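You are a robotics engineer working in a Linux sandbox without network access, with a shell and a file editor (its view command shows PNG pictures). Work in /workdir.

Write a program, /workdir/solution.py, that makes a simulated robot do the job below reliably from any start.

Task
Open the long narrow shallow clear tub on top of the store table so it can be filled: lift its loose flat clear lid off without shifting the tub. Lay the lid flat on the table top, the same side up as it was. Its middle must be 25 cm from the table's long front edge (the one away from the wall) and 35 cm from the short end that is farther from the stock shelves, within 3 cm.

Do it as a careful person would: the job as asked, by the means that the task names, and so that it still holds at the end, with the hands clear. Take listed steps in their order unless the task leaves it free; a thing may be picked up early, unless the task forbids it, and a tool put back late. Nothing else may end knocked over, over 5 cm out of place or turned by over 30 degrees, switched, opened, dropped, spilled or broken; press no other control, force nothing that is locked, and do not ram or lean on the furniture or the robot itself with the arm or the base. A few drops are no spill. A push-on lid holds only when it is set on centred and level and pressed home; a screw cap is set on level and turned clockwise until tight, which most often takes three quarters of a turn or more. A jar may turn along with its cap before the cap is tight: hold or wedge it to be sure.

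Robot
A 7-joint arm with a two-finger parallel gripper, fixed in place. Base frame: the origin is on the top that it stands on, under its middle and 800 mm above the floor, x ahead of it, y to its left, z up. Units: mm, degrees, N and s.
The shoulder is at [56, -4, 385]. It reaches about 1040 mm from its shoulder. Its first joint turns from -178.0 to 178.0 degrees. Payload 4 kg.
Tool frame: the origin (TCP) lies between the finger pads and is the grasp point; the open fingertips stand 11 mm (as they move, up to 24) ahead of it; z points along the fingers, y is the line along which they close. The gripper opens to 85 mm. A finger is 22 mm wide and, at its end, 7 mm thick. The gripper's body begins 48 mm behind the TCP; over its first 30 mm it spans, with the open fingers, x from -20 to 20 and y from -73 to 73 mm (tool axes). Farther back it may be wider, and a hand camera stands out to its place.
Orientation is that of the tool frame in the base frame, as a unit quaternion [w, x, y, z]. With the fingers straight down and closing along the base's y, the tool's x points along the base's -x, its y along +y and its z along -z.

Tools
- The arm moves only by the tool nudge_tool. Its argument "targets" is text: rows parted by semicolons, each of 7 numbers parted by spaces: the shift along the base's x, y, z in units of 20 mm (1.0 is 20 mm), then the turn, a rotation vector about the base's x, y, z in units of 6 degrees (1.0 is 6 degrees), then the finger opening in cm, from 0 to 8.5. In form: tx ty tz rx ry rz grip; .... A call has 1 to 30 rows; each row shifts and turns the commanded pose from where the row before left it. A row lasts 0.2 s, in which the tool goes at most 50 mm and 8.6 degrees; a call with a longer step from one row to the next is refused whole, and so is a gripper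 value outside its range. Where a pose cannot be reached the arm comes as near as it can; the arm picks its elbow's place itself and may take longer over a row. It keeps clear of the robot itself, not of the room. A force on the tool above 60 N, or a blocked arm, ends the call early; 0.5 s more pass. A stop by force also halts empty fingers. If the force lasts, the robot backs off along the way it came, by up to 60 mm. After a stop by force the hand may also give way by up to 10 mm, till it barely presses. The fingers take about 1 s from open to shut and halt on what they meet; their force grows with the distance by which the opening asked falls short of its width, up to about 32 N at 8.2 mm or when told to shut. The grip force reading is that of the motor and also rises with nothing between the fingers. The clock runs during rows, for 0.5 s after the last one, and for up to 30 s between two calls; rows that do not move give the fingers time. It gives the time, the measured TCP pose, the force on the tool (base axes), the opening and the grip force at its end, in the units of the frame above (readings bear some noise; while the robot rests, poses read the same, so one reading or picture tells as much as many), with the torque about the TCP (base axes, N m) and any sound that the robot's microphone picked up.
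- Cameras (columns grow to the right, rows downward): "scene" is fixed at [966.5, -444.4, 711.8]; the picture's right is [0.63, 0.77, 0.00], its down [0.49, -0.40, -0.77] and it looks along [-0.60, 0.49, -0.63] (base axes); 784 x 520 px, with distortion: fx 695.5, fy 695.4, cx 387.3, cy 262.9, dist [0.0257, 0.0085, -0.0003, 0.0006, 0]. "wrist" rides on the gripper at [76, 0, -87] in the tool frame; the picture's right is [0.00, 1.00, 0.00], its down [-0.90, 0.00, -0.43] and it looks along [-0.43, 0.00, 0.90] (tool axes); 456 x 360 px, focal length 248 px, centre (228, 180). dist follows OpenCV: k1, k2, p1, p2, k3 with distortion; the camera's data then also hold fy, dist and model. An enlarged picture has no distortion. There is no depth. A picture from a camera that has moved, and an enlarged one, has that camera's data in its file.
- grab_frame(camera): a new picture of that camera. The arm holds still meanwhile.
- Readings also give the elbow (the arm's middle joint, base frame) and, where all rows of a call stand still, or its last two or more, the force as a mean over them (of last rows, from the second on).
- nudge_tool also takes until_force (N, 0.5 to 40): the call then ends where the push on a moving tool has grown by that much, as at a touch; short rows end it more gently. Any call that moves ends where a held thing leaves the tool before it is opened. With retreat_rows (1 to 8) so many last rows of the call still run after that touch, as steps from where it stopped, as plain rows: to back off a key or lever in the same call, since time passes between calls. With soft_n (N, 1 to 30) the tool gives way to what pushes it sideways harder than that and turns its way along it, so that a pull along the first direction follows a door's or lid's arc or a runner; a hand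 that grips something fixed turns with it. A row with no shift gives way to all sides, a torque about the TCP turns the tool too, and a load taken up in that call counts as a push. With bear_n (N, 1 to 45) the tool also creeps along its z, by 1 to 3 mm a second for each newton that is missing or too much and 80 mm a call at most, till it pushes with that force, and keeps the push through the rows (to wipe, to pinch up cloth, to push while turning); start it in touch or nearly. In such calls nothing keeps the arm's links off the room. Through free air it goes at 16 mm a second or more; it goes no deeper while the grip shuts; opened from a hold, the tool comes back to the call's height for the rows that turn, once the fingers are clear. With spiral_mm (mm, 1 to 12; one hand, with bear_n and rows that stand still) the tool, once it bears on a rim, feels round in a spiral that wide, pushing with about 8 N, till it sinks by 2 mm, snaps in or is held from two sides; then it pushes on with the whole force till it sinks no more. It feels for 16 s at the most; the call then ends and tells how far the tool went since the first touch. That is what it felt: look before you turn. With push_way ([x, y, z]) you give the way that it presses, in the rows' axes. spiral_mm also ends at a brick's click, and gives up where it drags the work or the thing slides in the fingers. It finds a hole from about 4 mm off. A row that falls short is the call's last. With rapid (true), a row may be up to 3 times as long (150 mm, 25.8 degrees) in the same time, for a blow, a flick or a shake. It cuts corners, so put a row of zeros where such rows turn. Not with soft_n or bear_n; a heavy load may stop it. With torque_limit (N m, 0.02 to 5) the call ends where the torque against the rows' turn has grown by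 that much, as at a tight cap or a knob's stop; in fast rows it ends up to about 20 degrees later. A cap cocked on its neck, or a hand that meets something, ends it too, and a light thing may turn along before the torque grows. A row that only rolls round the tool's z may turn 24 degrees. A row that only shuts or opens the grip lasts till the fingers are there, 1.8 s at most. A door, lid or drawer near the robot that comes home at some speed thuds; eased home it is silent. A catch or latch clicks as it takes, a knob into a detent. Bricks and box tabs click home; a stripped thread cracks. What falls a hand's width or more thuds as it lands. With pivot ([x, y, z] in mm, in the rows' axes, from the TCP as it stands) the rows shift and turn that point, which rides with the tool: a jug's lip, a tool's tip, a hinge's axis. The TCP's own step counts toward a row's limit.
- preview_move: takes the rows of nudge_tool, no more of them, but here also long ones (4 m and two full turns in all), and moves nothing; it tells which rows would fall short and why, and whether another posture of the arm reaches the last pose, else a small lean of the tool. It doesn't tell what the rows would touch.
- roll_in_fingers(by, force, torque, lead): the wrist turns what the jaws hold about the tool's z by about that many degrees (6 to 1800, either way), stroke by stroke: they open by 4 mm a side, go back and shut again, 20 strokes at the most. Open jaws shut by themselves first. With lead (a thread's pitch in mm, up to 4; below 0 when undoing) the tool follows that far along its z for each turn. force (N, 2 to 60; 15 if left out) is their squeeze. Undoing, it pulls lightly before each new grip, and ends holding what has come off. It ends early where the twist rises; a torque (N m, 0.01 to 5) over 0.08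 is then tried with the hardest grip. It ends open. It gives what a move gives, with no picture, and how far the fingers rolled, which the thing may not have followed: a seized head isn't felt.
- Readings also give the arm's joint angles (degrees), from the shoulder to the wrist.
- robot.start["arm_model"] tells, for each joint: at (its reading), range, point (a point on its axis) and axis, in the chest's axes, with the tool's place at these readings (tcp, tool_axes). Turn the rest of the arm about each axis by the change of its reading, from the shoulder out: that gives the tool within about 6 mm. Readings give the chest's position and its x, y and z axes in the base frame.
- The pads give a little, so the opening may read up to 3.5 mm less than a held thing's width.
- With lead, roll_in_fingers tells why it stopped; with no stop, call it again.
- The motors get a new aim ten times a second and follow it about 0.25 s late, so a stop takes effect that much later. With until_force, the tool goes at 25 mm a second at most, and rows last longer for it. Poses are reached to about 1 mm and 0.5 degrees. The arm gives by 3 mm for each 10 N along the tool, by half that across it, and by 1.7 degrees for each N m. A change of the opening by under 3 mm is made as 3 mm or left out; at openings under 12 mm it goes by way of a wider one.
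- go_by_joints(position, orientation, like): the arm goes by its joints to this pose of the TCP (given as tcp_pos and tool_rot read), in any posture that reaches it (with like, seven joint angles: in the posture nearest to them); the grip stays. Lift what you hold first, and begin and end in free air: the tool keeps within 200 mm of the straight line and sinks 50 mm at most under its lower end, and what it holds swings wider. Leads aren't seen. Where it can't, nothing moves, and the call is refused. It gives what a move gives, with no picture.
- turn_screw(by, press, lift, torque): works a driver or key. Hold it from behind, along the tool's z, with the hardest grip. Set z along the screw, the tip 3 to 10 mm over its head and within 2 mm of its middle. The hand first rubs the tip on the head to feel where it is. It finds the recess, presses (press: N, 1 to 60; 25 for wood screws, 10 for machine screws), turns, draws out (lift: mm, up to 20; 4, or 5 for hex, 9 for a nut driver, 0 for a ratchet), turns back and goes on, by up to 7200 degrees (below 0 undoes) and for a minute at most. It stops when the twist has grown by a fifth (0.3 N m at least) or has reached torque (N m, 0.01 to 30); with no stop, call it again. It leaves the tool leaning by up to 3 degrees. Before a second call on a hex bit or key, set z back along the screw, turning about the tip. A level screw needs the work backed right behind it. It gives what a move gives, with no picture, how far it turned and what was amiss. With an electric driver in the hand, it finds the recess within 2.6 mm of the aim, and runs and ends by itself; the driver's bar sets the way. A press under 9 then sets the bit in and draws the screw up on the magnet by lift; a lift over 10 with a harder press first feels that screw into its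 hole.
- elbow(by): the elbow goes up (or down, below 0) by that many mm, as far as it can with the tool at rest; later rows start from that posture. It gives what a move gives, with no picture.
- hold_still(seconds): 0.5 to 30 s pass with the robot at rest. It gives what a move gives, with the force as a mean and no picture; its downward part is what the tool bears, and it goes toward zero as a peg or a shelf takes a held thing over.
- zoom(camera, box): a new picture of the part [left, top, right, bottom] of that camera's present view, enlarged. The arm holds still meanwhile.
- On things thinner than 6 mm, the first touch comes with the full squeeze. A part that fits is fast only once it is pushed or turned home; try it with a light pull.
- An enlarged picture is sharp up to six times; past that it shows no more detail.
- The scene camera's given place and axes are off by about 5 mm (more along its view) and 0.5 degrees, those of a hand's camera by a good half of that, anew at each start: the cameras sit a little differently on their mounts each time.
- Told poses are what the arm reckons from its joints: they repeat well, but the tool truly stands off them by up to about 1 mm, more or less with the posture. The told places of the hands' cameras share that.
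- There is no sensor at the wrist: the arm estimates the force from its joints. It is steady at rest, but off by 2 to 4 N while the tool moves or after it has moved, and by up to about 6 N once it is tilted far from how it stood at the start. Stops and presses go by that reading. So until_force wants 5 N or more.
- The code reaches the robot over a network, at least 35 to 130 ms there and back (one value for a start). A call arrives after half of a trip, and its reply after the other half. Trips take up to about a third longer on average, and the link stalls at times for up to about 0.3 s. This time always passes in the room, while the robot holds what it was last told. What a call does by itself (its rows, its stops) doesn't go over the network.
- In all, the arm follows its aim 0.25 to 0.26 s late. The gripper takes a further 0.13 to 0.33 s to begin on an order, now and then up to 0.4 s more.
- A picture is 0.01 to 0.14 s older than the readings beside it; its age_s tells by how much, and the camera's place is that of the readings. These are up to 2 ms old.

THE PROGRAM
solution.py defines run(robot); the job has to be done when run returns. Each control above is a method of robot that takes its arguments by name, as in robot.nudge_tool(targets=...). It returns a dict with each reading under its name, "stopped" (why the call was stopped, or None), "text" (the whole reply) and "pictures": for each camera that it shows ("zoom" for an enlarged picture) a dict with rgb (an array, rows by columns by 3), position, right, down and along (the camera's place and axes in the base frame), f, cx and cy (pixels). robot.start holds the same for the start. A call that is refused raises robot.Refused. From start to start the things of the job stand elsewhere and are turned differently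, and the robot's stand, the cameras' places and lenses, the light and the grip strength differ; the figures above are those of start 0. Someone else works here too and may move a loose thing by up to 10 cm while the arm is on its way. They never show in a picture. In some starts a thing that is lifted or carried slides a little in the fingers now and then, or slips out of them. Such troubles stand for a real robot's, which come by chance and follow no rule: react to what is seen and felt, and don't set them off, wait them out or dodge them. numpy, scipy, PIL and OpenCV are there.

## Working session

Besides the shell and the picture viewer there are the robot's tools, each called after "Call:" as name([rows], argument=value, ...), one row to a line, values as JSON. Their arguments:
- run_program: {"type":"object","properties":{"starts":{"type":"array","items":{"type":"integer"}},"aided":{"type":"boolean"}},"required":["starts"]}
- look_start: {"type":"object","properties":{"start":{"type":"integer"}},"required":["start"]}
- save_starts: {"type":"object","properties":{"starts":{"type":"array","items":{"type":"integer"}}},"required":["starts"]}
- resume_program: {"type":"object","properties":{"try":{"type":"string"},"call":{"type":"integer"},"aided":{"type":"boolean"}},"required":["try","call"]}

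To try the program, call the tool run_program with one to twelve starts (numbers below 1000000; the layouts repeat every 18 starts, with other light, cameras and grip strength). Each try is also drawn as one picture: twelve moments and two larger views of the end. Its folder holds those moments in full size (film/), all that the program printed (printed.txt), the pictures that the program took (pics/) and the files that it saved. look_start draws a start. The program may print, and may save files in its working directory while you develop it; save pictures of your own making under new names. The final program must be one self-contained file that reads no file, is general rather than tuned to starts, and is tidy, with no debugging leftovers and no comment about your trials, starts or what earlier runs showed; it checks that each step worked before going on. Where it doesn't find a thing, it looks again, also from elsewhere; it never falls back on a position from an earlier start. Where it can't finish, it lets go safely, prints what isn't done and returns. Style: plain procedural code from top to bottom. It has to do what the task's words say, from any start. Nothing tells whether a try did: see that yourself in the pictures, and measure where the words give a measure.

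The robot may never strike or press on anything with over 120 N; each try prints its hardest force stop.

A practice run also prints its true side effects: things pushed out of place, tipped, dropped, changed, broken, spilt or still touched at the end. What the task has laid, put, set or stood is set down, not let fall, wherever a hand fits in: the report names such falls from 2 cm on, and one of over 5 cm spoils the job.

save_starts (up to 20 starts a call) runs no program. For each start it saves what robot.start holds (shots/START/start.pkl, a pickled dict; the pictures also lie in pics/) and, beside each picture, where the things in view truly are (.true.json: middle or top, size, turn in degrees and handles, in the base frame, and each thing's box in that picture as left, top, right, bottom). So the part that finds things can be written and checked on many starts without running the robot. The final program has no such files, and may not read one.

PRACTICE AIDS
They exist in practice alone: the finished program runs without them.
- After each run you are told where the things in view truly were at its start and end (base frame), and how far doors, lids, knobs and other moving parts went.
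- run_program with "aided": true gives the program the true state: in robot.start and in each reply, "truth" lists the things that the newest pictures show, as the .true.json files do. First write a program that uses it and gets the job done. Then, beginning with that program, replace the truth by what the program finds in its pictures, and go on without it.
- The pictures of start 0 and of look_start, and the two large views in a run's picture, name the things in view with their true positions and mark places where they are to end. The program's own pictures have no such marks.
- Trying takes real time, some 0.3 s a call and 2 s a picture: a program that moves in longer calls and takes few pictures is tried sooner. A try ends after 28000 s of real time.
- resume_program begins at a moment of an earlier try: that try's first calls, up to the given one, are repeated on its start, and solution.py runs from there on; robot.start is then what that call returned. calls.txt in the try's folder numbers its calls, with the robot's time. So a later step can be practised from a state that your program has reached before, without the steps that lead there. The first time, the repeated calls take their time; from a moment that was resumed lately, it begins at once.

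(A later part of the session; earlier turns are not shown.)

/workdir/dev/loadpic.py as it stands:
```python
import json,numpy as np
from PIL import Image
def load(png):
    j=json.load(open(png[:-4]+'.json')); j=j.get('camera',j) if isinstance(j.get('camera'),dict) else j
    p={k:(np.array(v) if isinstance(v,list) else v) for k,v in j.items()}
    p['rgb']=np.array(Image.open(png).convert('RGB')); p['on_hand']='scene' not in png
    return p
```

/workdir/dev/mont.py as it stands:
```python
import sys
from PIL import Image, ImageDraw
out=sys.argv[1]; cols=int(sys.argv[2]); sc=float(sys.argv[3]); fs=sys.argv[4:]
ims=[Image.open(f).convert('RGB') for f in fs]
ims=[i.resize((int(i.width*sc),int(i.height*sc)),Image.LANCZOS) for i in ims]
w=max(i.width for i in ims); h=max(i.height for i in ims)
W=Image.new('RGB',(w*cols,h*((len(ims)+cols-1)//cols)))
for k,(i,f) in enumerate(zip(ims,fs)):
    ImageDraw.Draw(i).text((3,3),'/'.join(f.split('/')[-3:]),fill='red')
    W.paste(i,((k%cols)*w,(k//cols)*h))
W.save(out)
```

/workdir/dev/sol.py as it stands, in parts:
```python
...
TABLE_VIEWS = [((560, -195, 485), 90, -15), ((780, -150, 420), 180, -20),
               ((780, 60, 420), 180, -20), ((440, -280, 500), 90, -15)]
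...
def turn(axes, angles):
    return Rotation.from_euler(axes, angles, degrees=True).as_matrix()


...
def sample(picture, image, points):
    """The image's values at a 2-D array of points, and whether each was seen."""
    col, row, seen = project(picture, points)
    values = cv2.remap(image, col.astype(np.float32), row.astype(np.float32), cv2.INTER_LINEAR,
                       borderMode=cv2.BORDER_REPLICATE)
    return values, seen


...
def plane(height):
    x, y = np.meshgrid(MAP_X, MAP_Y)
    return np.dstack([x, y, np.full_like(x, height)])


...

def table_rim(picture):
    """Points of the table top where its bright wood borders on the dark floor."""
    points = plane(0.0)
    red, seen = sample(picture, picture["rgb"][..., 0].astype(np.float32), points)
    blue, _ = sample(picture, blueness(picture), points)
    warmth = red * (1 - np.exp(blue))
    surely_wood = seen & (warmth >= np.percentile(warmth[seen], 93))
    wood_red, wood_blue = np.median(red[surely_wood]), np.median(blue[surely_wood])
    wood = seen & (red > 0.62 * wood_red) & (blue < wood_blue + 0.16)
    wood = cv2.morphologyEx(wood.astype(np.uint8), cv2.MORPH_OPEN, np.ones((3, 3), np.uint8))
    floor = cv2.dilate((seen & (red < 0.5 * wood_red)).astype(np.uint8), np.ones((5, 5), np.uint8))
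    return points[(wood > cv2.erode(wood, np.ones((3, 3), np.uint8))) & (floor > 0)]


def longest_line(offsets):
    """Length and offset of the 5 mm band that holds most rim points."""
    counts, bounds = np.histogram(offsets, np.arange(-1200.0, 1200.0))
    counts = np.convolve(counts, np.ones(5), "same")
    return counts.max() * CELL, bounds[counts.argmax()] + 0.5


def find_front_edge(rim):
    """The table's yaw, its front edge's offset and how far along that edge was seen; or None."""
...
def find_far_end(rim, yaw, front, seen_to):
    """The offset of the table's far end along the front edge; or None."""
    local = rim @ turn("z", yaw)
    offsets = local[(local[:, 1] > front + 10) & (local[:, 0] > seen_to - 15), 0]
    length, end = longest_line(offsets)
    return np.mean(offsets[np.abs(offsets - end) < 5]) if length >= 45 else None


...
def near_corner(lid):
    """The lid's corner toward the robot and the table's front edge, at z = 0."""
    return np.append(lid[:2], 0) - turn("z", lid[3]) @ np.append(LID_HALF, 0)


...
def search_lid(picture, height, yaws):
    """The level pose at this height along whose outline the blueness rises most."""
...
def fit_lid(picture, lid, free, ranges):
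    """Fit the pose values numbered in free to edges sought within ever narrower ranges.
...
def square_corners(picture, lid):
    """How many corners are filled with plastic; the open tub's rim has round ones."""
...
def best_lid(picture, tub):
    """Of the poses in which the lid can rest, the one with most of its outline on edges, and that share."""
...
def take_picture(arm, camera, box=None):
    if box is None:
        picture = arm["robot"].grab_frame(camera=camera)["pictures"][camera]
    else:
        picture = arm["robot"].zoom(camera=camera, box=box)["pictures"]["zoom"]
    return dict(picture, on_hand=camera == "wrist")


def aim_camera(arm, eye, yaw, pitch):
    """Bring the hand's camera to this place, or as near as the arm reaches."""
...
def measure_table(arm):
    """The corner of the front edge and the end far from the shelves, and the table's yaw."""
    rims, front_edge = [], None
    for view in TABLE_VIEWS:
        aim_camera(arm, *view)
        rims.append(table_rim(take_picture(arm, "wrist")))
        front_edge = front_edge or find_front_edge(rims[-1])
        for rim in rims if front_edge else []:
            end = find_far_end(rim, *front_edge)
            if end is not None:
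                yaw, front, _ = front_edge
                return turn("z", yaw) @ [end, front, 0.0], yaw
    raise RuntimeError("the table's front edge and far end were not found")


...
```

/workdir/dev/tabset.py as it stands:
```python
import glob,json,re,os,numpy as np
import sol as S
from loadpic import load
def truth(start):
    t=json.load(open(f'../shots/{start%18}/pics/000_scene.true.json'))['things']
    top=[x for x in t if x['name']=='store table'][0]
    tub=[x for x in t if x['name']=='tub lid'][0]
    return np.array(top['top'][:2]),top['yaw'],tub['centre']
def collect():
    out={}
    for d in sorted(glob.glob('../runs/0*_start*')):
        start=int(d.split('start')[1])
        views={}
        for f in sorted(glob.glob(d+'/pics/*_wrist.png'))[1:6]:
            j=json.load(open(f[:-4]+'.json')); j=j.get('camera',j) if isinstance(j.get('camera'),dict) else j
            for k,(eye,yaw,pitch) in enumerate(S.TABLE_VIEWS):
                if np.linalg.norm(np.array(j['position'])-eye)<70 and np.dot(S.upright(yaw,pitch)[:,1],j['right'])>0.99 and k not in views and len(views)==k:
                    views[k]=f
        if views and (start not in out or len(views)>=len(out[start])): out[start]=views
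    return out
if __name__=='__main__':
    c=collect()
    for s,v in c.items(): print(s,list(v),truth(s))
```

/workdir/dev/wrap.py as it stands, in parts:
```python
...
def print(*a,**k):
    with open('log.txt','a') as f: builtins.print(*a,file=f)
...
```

View /tmp/m.png

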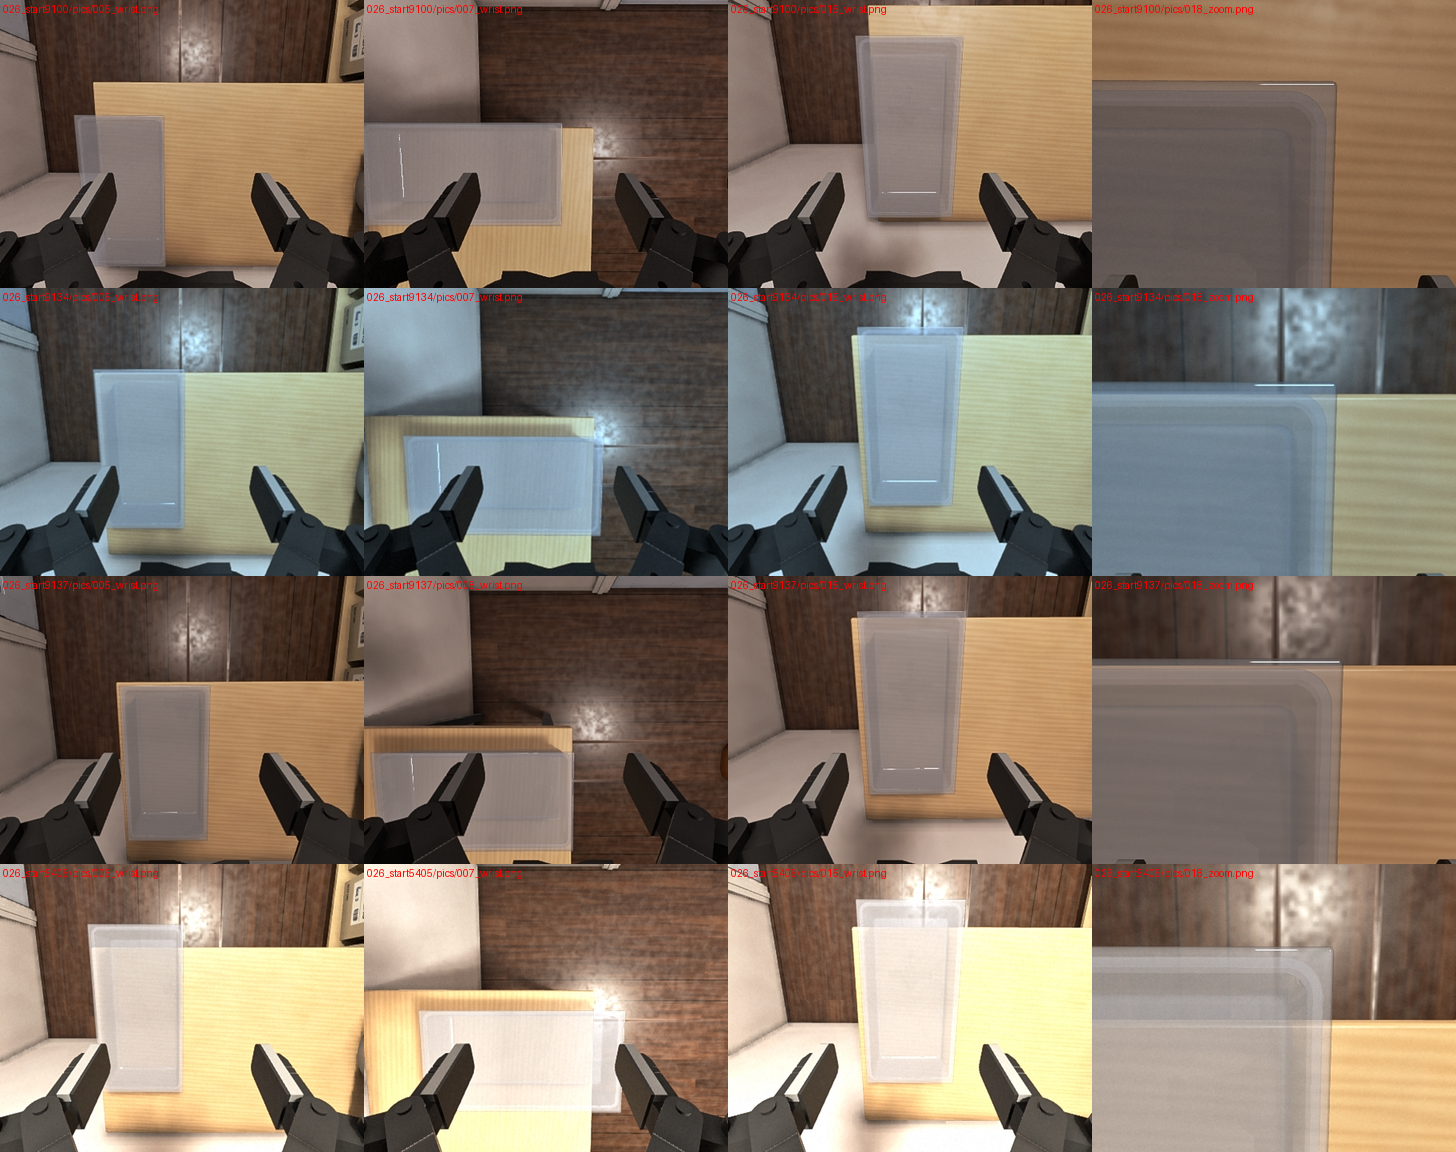

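```bash
cd /workdir/dev && cat > t_table.py <<'E'
import sys,cv2,numpy as np,pickle,os
import sol as S
from loadpic import load
from tabset import truth,collect
C=collect()
def rim_feats(p):
    points=S.plane(0.0)
    rgb,seen=S.sample(p,p['rgb'].astype(np.float32),points)
    light=cv2.GaussianBlur(np.log(rgb[...,2]+10),(0,0),1.0)
    yellow=cv2.GaussianBlur((rgb[...,1]-rgb[...,2]),(0,0),1.0)
    ls=np.array(np.gradient(light)); ys=np.array(np.gradient(yellow))
    steep=np.hypot(*ls)
    seen=cv2.erode(seen.astype(np.uint8),np.ones((5,5),np.uint8))>0
    thin=cv2.Canny((40*light).astype(np.uint8),5,5,L2gradient=True)>0
    m=seen&thin&(steep>0.03)
    return np.c_[points[m][:,:2],steep[m],((ls*ys).sum(0)/(steep+1e-9))[m],(ls[1]/(steep+1e-9))[m],(ls[0]/(steep+1e-9))[m]]
D={(s,k):rim_feats(load(f)) for s,v in C.items() for k,f in v.items()}
print(len(D))
def best(off):
    if len(off)==0: return 0,0
    return S.longest_line(off)
for st,yt in [(0.08,0),(0.08,1),(0.08,2),(0.11,1),(0.11,2),(0.14,1),(0.14,2),(0.17,2)]:
    res=[]
    for (s,k),F in D.items():
        top,_,tub=truth(s); fr,en=top[1]-198,top[0]+470
        G=F[(F[:,2]>st)&(F[:,3]>yt)]
        a=G[(G[:,5]>0.8)]; b=G[(G[:,4]<-0.8)&(G[:,1]>fr+10)]
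        res.append((s,k,best(a[np.abs(a[:,1]-fr)<14,1])[0],best(a[np.abs(a[:,1]-fr)>=14,1])[0],best(b[np.abs(b[:,0]-en)<14,0])[0],best(b[np.abs(b[:,0]-en)>=14,0])[0]))
    R=np.array(res)
    v0=R[R[:,1]==0]
    print(st,yt,'front true min',np.sort(v0[:,2])[:3],'false max',np.sort(R[:,3])[-3:],'end false max',np.sort(R[:,5])[-3:], 'end true best-of-views min',np.sort([R[R[:,0]==s,4].max() for s in C if len(C[s])==4])[:4])
pickle.dump(D,open('/tmp/D.pkl','wb'))
E
python3 t_table.py
```

```text
215
0.08 0 front true min [330. 340. 345.] false max [247.5 247.5 250. ] end false max [252.5 270.  290. ] end true best-of-views min [72.5 75.  77.5 77.5]
0.08 1 front true min [325. 340. 345.] false max [215.  217.5 217.5] end false max [252.5 267.5 290. ] end true best-of-views min [72.5 75.  77.5 77.5]
0.08 2 front true min [320. 340. 345.] false max [ 82.5 112.5 137.5] end false max [252.5 265.  290. ] end true best-of-views min [72.5 75.  77.5 77.5]
0.11 1 front true min [287.5 300.  305. ] false max [215.  217.5 217.5] end false max [35.  37.5 42.5] end true best-of-views min [72.5 75.  77.5 77.5]
0.11 2 front true min [285. 300. 305.] false max [ 82.5 112.5 137.5] end false max [30.  35.  37.5] end true best-of-views min [72.5 75.  77.5 77.5]
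0.14 1 front true min [252.5 265.  270. ] false max [215.  217.5 217.5] end false max [15.  15.  17.5] end true best-of-views min [72.5 75.  77.5 77.5]
0.14 2 front true min [252.5 265.  270. ] false max [ 82.5 112.5 137.5] end false max [15. 15. 15.] end true best-of-views min [72.5 75.  77.5 77.5]
0.17 2 front true min [250. 250. 255.] false max [ 82.5 112.5 137.5] end false max [15. 15. 15.] end true best-of-views min [72.5 75.  77.5 77.5]
```

```bash
cd /workdir/dev && cp sol.py sol_v3.py && python3 - <<'E'
s=open('sol.py').read()
a=s.index('def table_rim(picture):'); b=s.index('def longest_line')
s=s[:a]+'''def table_rim(picture):
    """Points of the table top where its wood borders on the floor, which is darker and less yellow.

    Brightness is read in the blue channel: it is the last to clip, and the plastic doesn't dim it.
    """
    points = plane(0.0)
    rgb, seen = sample(picture, picture["rgb"].astype(np.float32), points)
    rgb = cv2.GaussianBlur(rgb, (0, 0), 1.0)
    light = np.log(rgb[..., 2] + 10)
    light_slope, yellow_slope = np.array(np.gradient(light)), np.array(np.gradient(rgb[..., 1] - rgb[..., 2]))
    steepness = np.hypot(*light_slope)
    crest = cv2.Canny((40 * light).astype(np.uint8), 5, 5, L2gradient=True) > 0
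    seen = cv2.erode(seen.astype(np.uint8), np.ones((5, 5), np.uint8)) > 0
    return points[seen & crest & (steepness > 0.13) & (np.sum(light_slope * yellow_slope, 0) > 2 * steepness)]


'''+s[b:]
open('sol.py','w').write(s)
E
cat > t_table2.py <<'E'
import sys,cv2,numpy as np
import sol as S
from loadpic import load
from tabset import truth,collect
C=collect()
def tweak(p,mode):
    x=p['rgb'].astype(np.float32)
    if mode=='bright': x*=1.25
    if mode=='dark': x*=0.65
    if mode=='blur': x=cv2.GaussianBlur(x,(0,0),0.9)
    if mode=='noise': x+=np.random.default_rng(0).normal(0,5,x.shape)
    if mode=='cool': x*=[0.85,1,1.15]
    if mode=='warm': x*=[1.1,1,0.82]
    return dict(p,rgb=np.clip(x,0,255).astype(np.uint8))
for mode in sys.argv[1:]:
    errs=[];need=[];fails=[];short=0
    for s,v in C.items():
        if mode!='plain' and len(v)<4: continue
        top,_,tub=truth(s); fr,en=top[1]-198,top[0]+470
        rims=[];fe=None;res=None
        for k in sorted(v):
            rims.append(S.table_rim(tweak(load(v[k]),mode)))
            fe=fe or S.find_front_edge(rims[-1])
            for rim in rims if fe else []:
                e=S.find_far_end(rim,*fe)
                if e is not None and res is None:
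                    res=(S.turn('z',fe[0])@[e-350,fe[1]+250,0])[:2]-[top[0]+120,top[1]+52],fe[0],k
            if res: break
        if res: errs.append((s,*res[0],res[1],res[2]))
        elif len(v)==4: fails.append((s,fe))
        else: short+=1
    E=np.array(errs); np.set_printoptions(suppress=True,precision=1)
    print(mode,len(E),'need more views',short,'fails',fails,'mean',E[:,1:4].mean(0),'min',E[:,1:4].min(0),'max',E[:,1:4].max(0),'views',np.bincount(E[:,4].astype(int)), E[np.hypot(E[:,1],E[:,2])>13])
E
python3 t_table2.py plain bright dark blur noise cool warm
```

```text
plain 108 need more views 0 fails [] mean [ 5.2 -4.2  0.2] min [ -1.5 -10.7  -0.3] max [12.4  2.4  1.1] views [76 32] [[   2.     9.6  -10.1    0.1    1. ]
 [1016.    11.6   -9.2    0.8    1. ]
 [5408.     9.9   -9.1    0.6    1. ]]
bright 25 need more views 0 fails [(5405, None), (9136, None)] mean [ 4.3 -3.7  0.2] min [-1.7 -7.6 -0.2] max [8.8 2.4 1.3] views [17  8] []
dark 27 need more views 0 fails [] mean [ 4.2 -3.7  0.2] min [-1.7 -7.6 -0.2] max [8.7 2.4 1. ] views [18  9] []
blur 27 need more views 0 fails [] mean [ 4.5 -4.   0.3] min [-0.8 -7.6 -0.1] max [9.2 2.3 1.3] views [18  9] []
noise 27 need more views 0 fails [] mean [ 4.3 -3.8  0.2] min [-1.2 -7.6 -0.2] max [8.7 2.4 1.1] views [18  9] []
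cool 26 need more views 0 fails [(9134, None)] mean [ 4.3 -4.   0.2] min [-1.4 -7.6 -0.2] max [9.  2.4 1. ] views [18  8] []
warm 27 need more views 0 fails [] mean [134.2  -3.9   0. ] min [  2.6 -11.1  -1.5] max [167.    2.6   1.3] views [27] [[  18.   127.3   -3.8    0.3    0. ]
 [  21.   164.9   -2.5    0.     0. ]
 [  31.   129.8   -2.4    0.1    0. ]
 [3601.   138.4  -11.1   -1.5    0. ]
 [5405.   132.3   -4.8    0.1    0. ]
 [9000.   132.8   -7.4    0.1    0. ]
 [9001.   129.6   -3.6    1.3    0. ]
 [9002.   132.2   -7.5    0.     0. ]
 [9003.   156.7   -3.3    0.4    0. ]
 [9004.   133.3   -2.6    0.2    0. ]
 [9005.   129.7   -2.2    0.1    0. ]
 [9006.   132.4   -5.8    0.4    0. ]
 [9007.   158.9   -3.3    0.4    0. ]
 [9008.   140.2   -5.6   -1.4    0. ]
 [9009.   127.6   -2.2    0.1    0. ]
 [9010.   132.2   -3.     0.4    0. ]
 [9011.   166.6   -4.6    0.1    0. ]
 [9100.   132.4   -5.    -0.     0. ]
 [9106.   134.5   -0.7    0.2    0. ]
 [9115.   163.5   -5.    -0.1    0. ]
 [9128.   132.7    2.6    0.1    0. ]
 [9130.   132.9   -3.1   -0.1    0. ]
 [9131.   132.9   -4.7    0.1    0. ]
 [9134.   128.1   -0.2   -0.1    0. ]
 [9136.   133.    -4.8    0.1    0. ]
 [9137.   167.    -2.5   -0.     0. ]]
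```

```bash
cd /workdir/dev && python3 - <<'E'
s=open('sol.py').read()
a=s.index('def table_rim(picture):'); b=s.index('def longest_line')
s=s[:a]+'''def table_rims(picture):
    """Where the table's wood borders on the darker, less yellow floor: toward the front, and far out.

    Brightness is read in the blue channel: it is the last to clip, and the plastic doesn't dim it.
    """
    points = plane(0.0)
    rgb, seen = sample(picture, picture["rgb"].astype(np.float32), points)
    _, green, blue = cv2.split(cv2.GaussianBlur(rgb, (0, 0), 1.0))
    brighter, yellower = np.array(np.gradient(np.log(blue + 10))), np.array(np.gradient(green - blue))
    steepness = np.hypot(*brighter)
    rim = (steepness > 0.13) & (np.sum(brighter * yellower, 0) > 2 * steepness)
    rim &= cv2.Canny(blue.astype(np.uint8), 10, 10, L2gradient=True) > 0
    rim &= cv2.erode(seen.astype(np.uint8), np.ones((5, 5), np.uint8)) > 0
    return points[rim & (brighter[0] > 0.7 * steepness)], points[rim & (brighter[1] < -0.7 * steepness)]


'''+s[b:]
old=s[s.index('    rims, front_edge = [], None'):s.index('            end = find_far_end(rim')]
s=s.replace(old,'''    far_rims, front_edge = [], None
    for view in TABLE_VIEWS:
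        aim_camera(arm, *view)
        front_rim, far_rim = table_rims(take_picture(arm, "wrist"))
        far_rims.append(far_rim)
        front_edge = front_edge or find_front_edge(front_rim)
        for rim in far_rims if front_edge else []:
''')
open('sol.py','w').write(s)
t=open('t_table2.py').read()
t=t.replace("rims.append(S.table_rim(tweak(load(v[k]),mode)))","a,b=S.table_rims(tweak(load(v[k]),mode)); rims.append(b)").replace("S.find_front_edge(rims[-1])","S.find_front_edge(a)").replace("E[np.hypot(E[:,1],E[:,2])>13])","E[np.hypot(E[:,1],E[:,2])>13][:8])")
open('t_table2.py','w').write(t)
E
python3 t_table2.py plain bright dark blur noise cool warm
```

```text
plain 108 need more views 0 fails [] mean [ 4.3 -3.2  0.1] min [ -1.5 -10.   -0.4] max [11.2  2.6  0.8] views [76 32] [[1016.    11.2   -9.5    0.3    1. ]]
bright 26 need more views 0 fails [(5405, None)] mean [ 3.1 -2.7  0.1] min [-1.5 -7.5 -0.4] max [7.8 2.7 0.6] views [19  7] []
dark 27 need more views 0 fails [] mean [ 3.3 -2.7  0.1] min [-1.5 -7.5 -0.3] max [7.7 2.7 0.6] views [18  9] []
blur 27 need more views 0 fails [] mean [ 3.3 -2.8  0.1] min [-1.4 -7.5 -0.3] max [7.7 2.8 0.7] views [18  9] []
noise 27 need more views 0 fails [] mean [ 3.2 -2.7  0.1] min [-1.5 -7.5 -0.3] max [7.8 2.6 0.6] views [19  8] []
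cool 26 need more views 0 fails [(9134, None)] mean [ 3.6 -3.   0.1] min [-1.5 -7.5 -0.4] max [9.6 2.5 0.6] views [16 10] []
warm 27 need more views 0 fails [] mean [ 9.1 -2.8  0.1] min [-1.4 -7.5 -1.4] max [57.6  2.6  0.6] views [27] [[  21.    32.3   -2.5    0.1    0. ]
 [9008.    13.7   -0.9   -1.4    0. ]
 [9010.    56.7   -1.5    0.4    0. ]
 [9136.    57.6   -2.6   -0.     0. ]]
```

```bash
cd /workdir/dev && cat > t_table3.py <<'E'
import sys,cv2,numpy as np
import sol as S
from loadpic import load
from tabset import truth,collect
C=collect()
rows=[]
for s,v in C.items():
  for k,f in v.items():
    p=load(f); top,_,tub=truth(s); fr,en=top[1]-198,top[0]+470
    points=S.plane(0.0); rgb,seen=S.sample(p,p['rgb'].astype(np.float32),points)
    r,g,b=cv2.split(cv2.GaussianBlur(rgb,(0,0),1.0))
    br=np.array(np.gradient(np.log(b+10))); gr=np.array(np.gradient(np.log(g+10)))
    st=np.hypot(*br); ratio=np.sum(br*gr,0)/(st**2+1e-9)
    rim=(st>0.13)&(cv2.Canny(b.astype(np.uint8),10,10,L2gradient=True)>0)&(cv2.erode(seen.astype(np.uint8),np.ones((5,5),np.uint8))>0)
    X,Y=points[...,0],points[...,1]
    e=p['position']; sc=e[2]/(e[2]-78)
    lx0,lx1=[e[0]+(tub[0]+d-e[0])*sc for d in(-92.5,92.5)]; ly0,ly1=[e[1]+(tub[1]+d-e[1])*sc for d in(-177.5,177.5)]
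    out=(X<lx0-12)|(X>lx1+12)|(Y<ly0-12)|(Y>ly1+12)
    F=rim&(br[0]>0.7*st); E=rim&(br[1]<-0.7*st)
    sets={'front':F&(abs(Y-fr)<12)&out,'end':E&(abs(X-en)<12)&out&(Y>fr),'lidend':E&(abs(X-lx1)<12)&(X>en+20)&(Y>ly0)&(Y<ly1),'lidfront':F&(abs(Y-ly0)<12)&(Y<fr-20)&(X>lx0)&(X<lx1)}
    for n,m in sets.items():
        if m.sum()>10: rows.append((n,s,k,m.sum(),*np.percentile(ratio[m],[20,50,80])))
for n in ('front','end','lidend','lidfront'):
    R=np.array([r[1:] for r in rows if r[0]==n]); o=np.argsort(R[:,4]); np.set_printoptions(suppress=True,precision=2)
    print(n,len(R)); print(R[o[:3]]); print(R[o[-3:]])
E
python3 t_table3.py
```

```text
front 176
[[5405.      3.    180.      0.86    0.87    0.89]
 [9004.      2.     32.      0.89    0.9     0.95]
 [9130.      2.     33.      0.89    0.91    0.94]]
[[  18.      0.    224.      0.97    1.04    1.13]
 [2018.      0.    234.      0.96    1.04    1.08]
 [9005.      2.     11.      1.01    1.04    1.05]]
end 157
[[9003.      2.    100.      0.87    0.89    1.05]
 [  21.      2.     84.      0.88    0.92    0.97]
 [3629.      0.     53.      0.92    0.93    0.94]]
[[3608.      1.    127.      1.      1.13    1.29]
 [1016.      1.     50.      1.04    1.14    1.19]
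 [3677.      1.    136.      1.03    1.15    1.28]]
lidend 41
[[5403.      0.     45.      0.81    0.82    0.83]
 [   3.      0.     42.      0.81    0.82    0.83]
 [1011.      0.     44.      0.8     0.82    0.83]]
[[9134.      3.     58.      0.88    0.89    0.9 ]
 [9000.      3.     17.      0.89    0.89    0.91]
 [9130.      1.     67.      0.88    0.9     0.92]]
lidfront 20
[[9137.      2.     11.      0.78    0.81    0.92]
 [9131.      3.     89.      0.83    0.84    0.86]
 [9134.      2.     71.      0.81    0.86    1.01]]
[[   5.      0.     61.      0.86    0.89    0.9 ]
 [9008.      2.     48.      0.83    0.93    0.96]
 [9001.      2.     64.      0.79    0.95    0.97]]
```

```bash
cd /workdir/dev && sed -e 's/gr=np.array(np.gradient(np.log(g+10)))/gr=np.array(np.gradient(g-b))/' -e 's/(st\*\*2+1e-9)/(st+1e-9)/' t_table3.py > t_table4.py && python3 t_table4.py
```

```text
front 176
[[9136.      2.     50.      0.57    1.18    3.61]
 [9004.      2.     32.     -1.28    1.51    4.73]
 [9130.      2.     33.      1.18    1.55    4.28]]
[[ 1010.       1.      98.      10.54    11.31    11.62]
 [ 1010.       0.     241.      11.3     12.04    12.48]
 [36012.       0.     214.      12.09    12.83    13.32]]
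end 157
[[9003.      2.    100.      1.77    3.09    5.17]
 [  21.      2.     84.      1.93    3.39    4.91]
 [1019.      2.    159.      1.2     4.37    5.4 ]]
[[36012.       0.      25.      12.26    12.42    12.59]
 [ 5405.       2.     141.       0.07    12.96    14.85]
 [ 5405.       1.     119.      13.94    14.97    15.76]]
lidend 41
[[9134.      3.     58.     -5.5    -5.29   -5.16]
 [9136.      0.     43.     -3.93   -3.67   -3.51]
 [9004.      0.     19.     -3.44   -3.34   -3.22]]
[[  21.      3.     21.     -1.33   -1.25   -1.11]
 [9002.      3.     26.     -0.52   -0.4    -0.32]
 [9131.      3.     79.     -0.67   -0.36   -0.17]]
lidfront 20
[[9134.      2.     71.     -5.29   -4.46   -2.54]
 [   5.      0.     61.     -3.85   -3.68   -3.43]
 [5405.      3.     87.     -3.4    -3.08   -2.63]]
[[9131.      3.     89.     -1.32   -0.97   -0.58]
 [9131.      0.     65.     -1.05   -0.66   -0.27]
 [9002.      2.     26.     -0.29   -0.14    0.04]]
```

```bash
cd /workdir/dev && sed -i 's/(np.sum(brighter \* yellower, 0) > 2 \* steepness)/(np.sum(brighter * yellower, 0) > 3 * steepness)/' sol.py && python3 t_table2.py plain bright dark blur noise cool warm
cat > t_lid.py <<'E'
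import glob,numpy as np,sol as S
from loadpic import load
from tabset import truth
np.set_printoptions(suppress=True,precision=1,linewidth=150)
for d in sorted(glob.glob('../runs/02[26]_start*')):
    s=int(d.split('start')[1]); top,_,c=truth(s)
    p=load(sorted(glob.glob(d+'/pics/*_wrist.png'))[5])
    lid,share=S.best_lid(p,None); sq=S.square_corners(p,lid)
    sc=load(sorted(glob.glob(d+'/pics/*_scene.png'))[-1]); h=S.search_lid(sc,81,np.arange(-90,91,2))
    l=np.array([lid[0],lid[1],81,lid[3],0,0]); fits=[];L=[]
    for f in sorted(glob.glob(d+'/pics/*_zoom.png')):
        fit,le=S.fit_lid(load(f),l,[0,1],(16,8,3)); fits.append(fit); L+=[le[0],le[2]]
    m=np.mean(fits,0)
    print(s,'top',lid[:4]-[c[0],c[1],81,0],round(share,2),sq,'scene',h[:2]-c[:2],'corner',(S.near_corner(m)-S.near_corner(np.array([c[0],c[1],81,0,0,0.])))[:2],np.array(L))
E
python3 t_lid.py
```

```text
plain 108 need more views 0 fails [] mean [ 4.3 -3.2  0.1] min [ -1.5 -10.   -0.4] max [11.2  2.6  0.8] views [76 32] [[1016.    11.2   -9.5    0.3    1. ]]
bright 26 need more views 0 fails [(5405, None)] mean [ 3.2 -2.7  0.1] min [-1.5 -7.5 -0.4] max [7.8 2.7 0.6] views [18  8] []
dark 27 need more views 0 fails [] mean [ 3.6 -2.7  0.1] min [-1.5 -7.5 -0.3] max [9.2 2.6 0.6] views [17 10] []
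blur 27 need more views 0 fails [] mean [ 3.3 -2.8  0.1] min [-1.4 -7.5 -0.3] max [7.7 2.8 0.7] views [18  9] []
noise 27 need more views 0 fails [] mean [ 3.3 -2.7  0.1] min [-1.5 -7.5 -0.3] max [7.8 2.6 0.6] views [18  9] []
cool 24 need more views 0 fails [(9009, None), (9134, None), (9136, None)] mean [ 3.7 -3.3  0.1] min [-1.5 -7.5 -0.4] max [9.1 2.5 0.7] views [13 10  0  1] []
warm 27 need more views 0 fails [] mean [ 4.  -2.8  0.1] min [-1.4 -7.5 -0.5] max [11.4  2.6  0.6] views [27] []
9000 top [ 0.  -3.4 -2.1 -0.2] 0.98 4 scene [ 2.5 -3.5] corner [0.8 0. ] [85. 95. 75. 95.]
9001 top [ 3.4 -2.4 -3.5  0.3] 0.96 4 scene [-5. -5.] corner [ 0.7 -0.4] [ 85.  90.  75. 100.]
9002 top [-2.8 -3.2  0.  -0.1] 0.98 4 scene [-7.5 20. ] corner [-0.1 -0.3] [85. 95. 75. 95.]
9003 top [-0.6 -0.2 -6.8  0.1] 0.96 4 scene [ 2.  -2.5] corner [1.4 0.8] [80. 95. 75. 95.]
9004 top [ 2.7  1.2 -4.4  0.2] 0.97 3 scene [3.5 0. ] corner [ 1.5 -0.3] [ 80.  90.  75. 100.]
9005 top [-0.6 -0.4 -2.  -0.4] 0.96 4 scene [-7.5 -4.5] corner [1. 0.] [85. 95. 75. 95.]
9006 top [ 1.  -2.5 -7.4  0.1] 0.98 4 scene [ 5.  -1.5] corner [1.5 1.6] [85. 95. 70. 95.]
9007 top [-1.7 -0.3  0.   0.2] 0.97 4 scene [7.5 4. ] corner [-0.5  0.1] [80. 95. 75. 95.]
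9008 top [ 0.6  1.5  1.7 -0.6] 0.98 4 scene [-12.5  -5.5] corner [-0.6  0.2] [80. 95. 80. 95.]
9009 top [-3.1  1.2 -4.5  0. ] 0.98 4 scene [-15.  -11.5] corner [-0.6  0.9] [80. 95. 75. 95.]
9010 top [ 3.5  1.3 -7.2  0.3] 0.94 4 scene [9. 0.] corner [1.  1.7] [ 80.  90.  75. 100.]
9011 top [ 4.  -0.5 -3.9 -0.1] 0.98 4 scene [-10.  -8.] corner [0.5 0.2] [ 80.  90.  75. 100.]
1019 top [-4.  -3.7  2.1 -0.3] 0.98 4 scene [  2.5 -10.5] corner [-0.8 -0.4] [85. 95. 75. 95.]
3601 top [ 0.7 -0.1 -1.2 -0.1] 0.96 4 scene [  2.5 -10. ] corner [-0.8 -1. ] [80. 95. 75. 95.]
5405 top [ 0.1 -1.8  0.5  0.2] 0.9 4 scene [5. 3.] corner [-0.7 -1.3] [ 80.  90.  80. 100.]
9100 top [ 0.2 -1.  -3.9 -0.1] 0.98 4 scene [-3.5 -5. ] corner [0.6 0.8] [85. 95. 75. 95.]
9106 top [ 1.8  2.6 -4.9  0. ] 0.98 4 scene [-12.5  -5. ] corner [0.2 0.7] [ 80.  95.  75. 100.]
9115 top [ 0.7 -1.3 -7.3 -0.3] 0.98 3 scene [15. 14.] corner [1.5 0. ] [80. 95. 75. 95.]
9128 top [ -0.9   5.9 -11.4  -0.1] 0.83 4 scene [ 5.  -2.5] corner [1.5 2.4] [75. 95. 80. 95.]
9130 top [ 1.2  1.4 -5.4 -0.1] 0.98 4 scene [ 6. 10.] corner [2.2 1.9] [80. 95. 75. 95.]
9131 top [ 0.1 -1.1 -1.9 -0.2] 0.94 4 scene [-2.5 -4.5] corner [ 0.3 -0. ] [85. 95. 75. 95.]
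9134 top [-1.8  4.2 -7.6 -0.2] 0.88 4 scene [2.5 9.5] corner [0.8 0.7] [80. 95. 75. 95.]
9136 top [ 1.9 -0.1 -4.4 -0. ] 0.92 4 scene [-11.   -7.5] corner [ 0.2 -0.3] [ 80.  90.  75. 100.]
9137 top [-2.3 -0.8  0.  -0. ] 0.93 4 scene [ -7.5 -10.5] corner [ 1.  -0.7] [80. 95. 75. 95.]
```

```bash
cd /workdir/dev && sed -i 's/(np.sum(brighter \* yellower, 0) > 3 \* steepness)/(np.sum(brighter * yellower, 0) > 2.5 * steepness)/' sol.py && python3 t_table2.py plain cool warm && cp sol.py ../solution.py
```

```text
plain 108 need more views 0 fails [] mean [ 4.3 -3.2  0.1] min [ -1.5 -10.   -0.4] max [11.2  2.6  0.8] views [76 32] [[1016.    11.2   -9.5    0.3    1. ]]
cool 26 need more views 0 fails [(9134, None)] mean [ 3.6 -3.   0.1] min [-1.5 -7.5 -0.4] max [9.7 2.5 0.6] views [16 10] []
warm 27 need more views 0 fails [] mean [ 6.  -2.8  0.1] min [-1.4 -7.5 -0.6] max [56.7  2.6  0.6] views [27] [[9010.    56.7   -1.5    0.4    0. ]]
```

Call:
run_program(starts=[5405,9100,9134,9136,9131,9115,9137,9004,9128,9106,9130,9006])

```text
start 5405: the program ran to its end; ended at 115 s after 50 calls; force stops 0; side effects: none; picture: runs/027_start5405/film.png
truly, at the start (base frame, mm): tub lid middle [650.0, -108.0, 78.0], turned 180.0 degrees; store table top [300.0, -52.0, 0.0], turned 0.0 degrees
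truly, at the end (base frame, mm): tub lid middle [423.0, -5.0, 3.0], turned -180.0 degrees; store table top [300.0, -52.0, 0.0], turned 0.0 degrees; clear tub middle [650.0, -108.0, 38.0], turned 180.0 degrees
The lid's place is at [423.  -5.].
The lid is on the tub at [ 650. -109.], turned by 0 degrees.
The lid is lying at [ 423. -137.], turned by 1 degrees.
The lid is lying at [423.  -6.], turned by 0 degrees.
Done: the lid lies flat, 1 mm from its place.

start 9100: the program ran to its end; ended at 103 s after 45 calls; force stops 0; side effects: none; picture: runs/027_start9100/film.png
truly, at the start (base frame, mm): tub lid middle [691.0, 0.0, 78.0], turned 180.0 degrees; store table top [300.0, -52.0, 0.0], turned 0.0 degrees
truly, at the end (base frame, mm): tub lid middle [422.0, -2.0, 3.0], turned 180.0 degrees; store table top [300.0, -52.0, 0.0], turned 0.0 degrees; clear tub middle [691.0, 0.0, 38.0], turned 180.0 degrees
The lid's place is at [423.  -3.].
The lid is on the tub at [691.  -1.], turned by 0 degrees.
The lid is lying at [ 422. -137.], turned by 0 degrees.
The lid is lying at [422.  -3.], turned by 0 degrees.
Done: the lid lies flat, 1 mm from its place.

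start 9134: the program ran to its end; ended at 138 s after 60 calls; force stops 0; side effects: none; picture: runs/027_start9134/film.png
truly, at the start (base frame, mm): tub lid middle [650.0, -72.0, 78.0], turned 180.0 degrees; store table top [300.0, -52.0, 0.0], turned 0.0 degrees; clear tub middle [650.0, -72.0, 38.0], turned 180.0 degrees
truly, at the end (base frame, mm): tub lid middle [420.0, 3.0, 3.0], turned -180.0 degrees; store table top [300.0, -52.0, 0.0], turned 0.0 degrees; clear tub middle [650.0, -72.0, 38.0], turned 180.0 degrees
The lid's place is at [422.   3.].
The lid is on the tub at [648. -68.], turned by 0 degrees.
The lid seems to have been moved; measuring it again.
The lid is on the tub at [648. -68.], turned by 0 degrees.
The lid is lying at [ 418. -127.], turned by 0 degrees.
The lid is lying at [417.   6.], turned by 0 degrees.
Done: the lid lies flat, 6 mm from its place.

start 9136: the program ran to its end; ended at 104 s after 45 calls; force stops 0; side effects: none; picture: runs/027_start9136/film.png
truly, at the start (base frame, mm): tub lid middle [691.0, 0.0, 78.0], turned 180.0 degrees; store table top [300.0, -52.0, 0.0], turned 0.0 degrees
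truly, at the end (base frame, mm): tub lid middle [424.0, -2.0, 3.0], turned 180.0 degrees; store table top [300.0, -52.0, 0.0], turned 0.0 degrees; clear tub middle [691.0, 0.0, 38.0], turned 180.0 degrees
The lid's place is at [424.  -3.].
The lid is on the tub at [693.  -1.], turned by 0 degrees.
The lid is lying at [ 426. -138.], turned by 0 degrees.
The lid is lying at [425.  -4.], turned by 0 degrees.
Done: the lid lies flat, 2 mm from its place.

start 9131: the program ran to its end; ended at 108 s after 46 calls; force stops 0; side effects: none; picture: runs/027_start9131/film.png
truly, at the start (base frame, mm): tub lid middle [650.0, -108.0, 78.0], turned 180.0 degrees; store table top [300.0, -52.0, 0.0], turned 0.0 degrees; clear tub middle [650.0, -108.0, 38.0], turned 180.0 degrees
truly, at the end (base frame, mm): tub lid middle [427.0, -1.0, 3.0], turned 180.0 degrees; store table top [300.0, -52.0, 0.0], turned 0.0 degrees; clear tub middle [650.0, -108.0, 38.0], turned 180.0 degrees
The lid's place is at [427.  -2.].
The lid is on the tub at [ 650. -109.], turned by 0 degrees.
The lid is lying at [ 426. -137.], turned by 0 degrees.
The lid is lying at [427.  -4.], turned by 0 degrees.
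Done: the lid lies flat, 1 mm from its place.

start 9115: the program ran to its end; ended at 115 s after 45 calls; force stops 0; side effects: none; picture: runs/027_start9115/film.png
truly, at the start (base frame, mm): tub lid middle [600.0, 91.0, 78.0], turned 180.0 degrees; store table top [250.0, -2.0, 0.0], turned 0.0 degrees; clear tub middle [600.0, 91.0, 38.0], turned 180.0 degrees
truly, at the end (base frame, mm): tub lid middle [371.0, 47.0, 3.0], turned -180.0 degrees; store table top [250.0, -2.0, 0.0], turned 0.0 degrees; clear tub middle [600.0, 91.0, 38.0], turned 180.0 degrees
The lid's place is at [374.  47.].
The lid is on the tub at [600.  91.], turned by 0 degrees.
The lid is lying at [371. -87.], turned by 0 degrees.
The lid is lying at [371.  46.], turned by 0 degrees.
Done: the lid lies flat, 3 mm from its place.

start 9137: the program ran to its end; ended at 114 s after 44 calls; force stops 0; side effects: none; picture: runs/027_start9137/film.png
truly, at the start (base frame, mm): tub lid middle [600.0, -17.0, 78.0], turned 180.0 degrees; store table top [250.0, -2.0, 0.0], turned 0.0 degrees; clear tub middle [600.0, -17.0, 38.0], turned 180.0 degrees
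truly, at the end (base frame, mm): tub lid middle [371.0, 48.0, 3.0], turned 180.0 degrees; store table top [250.0, -2.0, 0.0], turned 0.0 degrees; clear tub middle [600.0, -17.0, 38.0], turned 180.0 degrees
The lid's place is at [373.  48.].
The lid is on the tub at [598. -18.], turned by 0 degrees.
The lid is lying at [370. -85.], turned by 0 degrees.
The lid is lying at [370.  47.], turned by 0 degrees.
Done: the lid lies flat, 3 mm from its place.

start 9004: the program ran to its end; ended at 105 s after 45 calls; force stops 0; side effects: none; picture: runs/027_start9004/film.png
truly, at the start (base frame, mm): tub lid middle [694.0, 50.0, 78.0], turned 180.0 degrees; store table top [300.0, -2.0, 0.0], turned 0.0 degrees; clear tub middle [694.0, 50.0, 38.0], turned 180.0 degrees
truly, at the end (base frame, mm): tub lid middle [422.0, 48.0, 3.0], turned -180.0 degrees; store table top [300.0, -2.0, 0.0], turned 0.0 degrees; clear tub middle [694.0, 50.0, 38.0], turned 180.0 degrees
The lid's place is at [425.  47.].
The lid is on the tub at [697.  51.], turned by 0 degrees.
The lid is lying at [427. -86.], turned by -1 degrees.
The lid is lying at [425.  49.], turned by 0 degrees.
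Done: the lid lies flat, 1 mm from its place.

start 9128: the program ran to its end; ended at 105 s after 45 calls; force stops 0; side effects: none; picture: runs/027_start9128/film.png
truly, at the start (base frame, mm): tub lid middle [650.0, 5.0, 78.0], turned 180.0 degrees; store table top [300.0, -2.0, 0.0], turned 0.0 degrees; clear tub middle [650.0, 5.0, 38.0], turned 180.0 degrees
truly, at the end (base frame, mm): tub lid middle [420.0, 52.0, 3.0], turned 180.0 degrees; store table top [300.0, -2.0, 0.0], turned 0.0 degrees; clear tub middle [650.0, 5.0, 38.0], turned 180.0 degrees
The lid's place is at [422.  52.].
The lid is on the tub at [650.  12.], turned by 0 degrees.
The lid is lying at [418. -78.], turned by 0 degrees.
The lid is lying at [420.  58.], turned by 0 degrees.
Done: the lid lies flat, 6 mm from its place.

start 9106: the program ran to its end; ended at 103 s after 45 calls; force stops 0; side effects: none; picture: runs/027_start9106/film.png
truly, at the start (base frame, mm): tub lid middle [650.0, 105.0, 78.0], turned 180.0 degrees; store table top [300.0, -2.0, 0.0], turned 0.0 degrees; clear tub middle [650.0, 105.0, 38.0], turned 180.0 degrees
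truly, at the end (base frame, mm): tub lid middle [424.0, 50.0, 3.0], turned -180.0 degrees; store table top [300.0, -2.0, 0.0], turned 0.0 degrees; clear tub middle [650.0, 105.0, 38.0], turned 180.0 degrees
The lid's place is at [425.  50.].
The lid is on the tub at [651. 107.], turned by 0 degrees.
The lid is lying at [426. -81.], turned by 0 degrees.
The lid is lying at [425.  51.], turned by 0 degrees.
Done: the lid lies flat, 1 mm from its place.

start 9130: the program ran to its end; ended at 153 s after 60 calls; force stops 0; side effects: none; picture: runs/027_start9130/film.png
truly, at the start (base frame, mm): tub lid middle [694.0, 50.0, 78.0], turned 180.0 degrees; store table top [300.0, -2.0, 0.0], turned 0.0 degrees; clear tub middle [694.0, 50.0, 38.0], turned 180.0 degrees
truly, at the end (base frame, mm): tub lid middle [421.0, 46.0, 3.0], turned 180.0 degrees; store table top [300.0, -2.0, 0.0], turned 0.0 degrees; clear tub middle [694.0, 50.0, 38.0], turned 180.0 degrees
The lid's place is at [422.  47.].
The lid is on the tub at [695.  51.], turned by 0 degrees.
The lid seems to have been moved; measuring it again.
The lid is on the tub at [695.  51.], turned by 0 degrees.
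The lid is lying at [421. -88.], turned by 0 degrees.
The lid is lying at [421.  47.], turned by 0 degrees.
Done: the lid lies flat, 1 mm from its place.

start 9006: the program ran to its end; ended at 105 s after 45 calls; force stops 0; side effects: none; picture: runs/027_start9006/film.png
truly, at the start (base frame, mm): tub lid middle [650.0, 99.0, 78.0], turned 180.0 degrees; store table top [300.0, -2.0, 0.0], turned 0.0 degrees; clear tub middle [650.0, 99.0, 38.0], turned 180.0 degrees
truly, at the end (base frame, mm): tub lid middle [423.0, 44.0, 3.0], turned 180.0 degrees; store table top [300.0, -2.0, 0.0], turned 0.0 degrees; clear tub middle [650.0, 99.0, 38.0], turned 180.0 degrees
The lid's place is at [423.  45.].
The lid is on the tub at [651.  97.], turned by 0 degrees.
The lid is lying at [422. -92.], turned by 1 degrees.
The lid is lying at [424.  42.], turned by 0 degrees.
Done: the lid lies flat, 3 mm from its place.
```

```bash
cd /workdir/dev && cat > t_moved.py <<'E'
import glob,sys,numpy as np,sol as S
from loadpic import load
for d in sys.argv[1:]:
    print(d,[(f[-13:-10],S.search_lid(load(f),81,np.arange(-4,5,2))[[0,1,3]].tolist()) for f in sorted(glob.glob(d+'/pics/*_scene.png'))])
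E
python3 t_moved.py ../runs/027_start9134 ../runs/027_start9130; cd ..; python3 dev/mont.py /tmp/m.png 3 0.6 $(ls runs/027_start9134/pics/*_scene.png | sed -n '3,5p') $(ls runs/027_start9130/pics/*_scene.png | sed -n '3,5p')
```

```text
../runs/027_start9134 [('000', [652.5, -62.5, 0.0]), ('009', [652.5, -62.5, 0.0]), ('013', [652.5, -62.5, 0.0]), ('023', [647.5, -62.5, 4.0]), ('032', [652.5, -62.5, 0.0]), ('042', [647.5, -62.5, 4.0]), ('044', [655.0, -62.5, 2.0])]
../runs/027_start9130 [('000', [700.0, 57.5, 0.0]), ('006', [700.0, 60.0, 0.0]), ('009', [700.0, 60.0, 0.0]), ('019', [705.0, 57.5, 0.0]), ('028', [700.0, 60.0, 0.0]), ('038', [702.5, 57.5, 0.0]), ('040', [700.0, 57.5, 0.0])]
```

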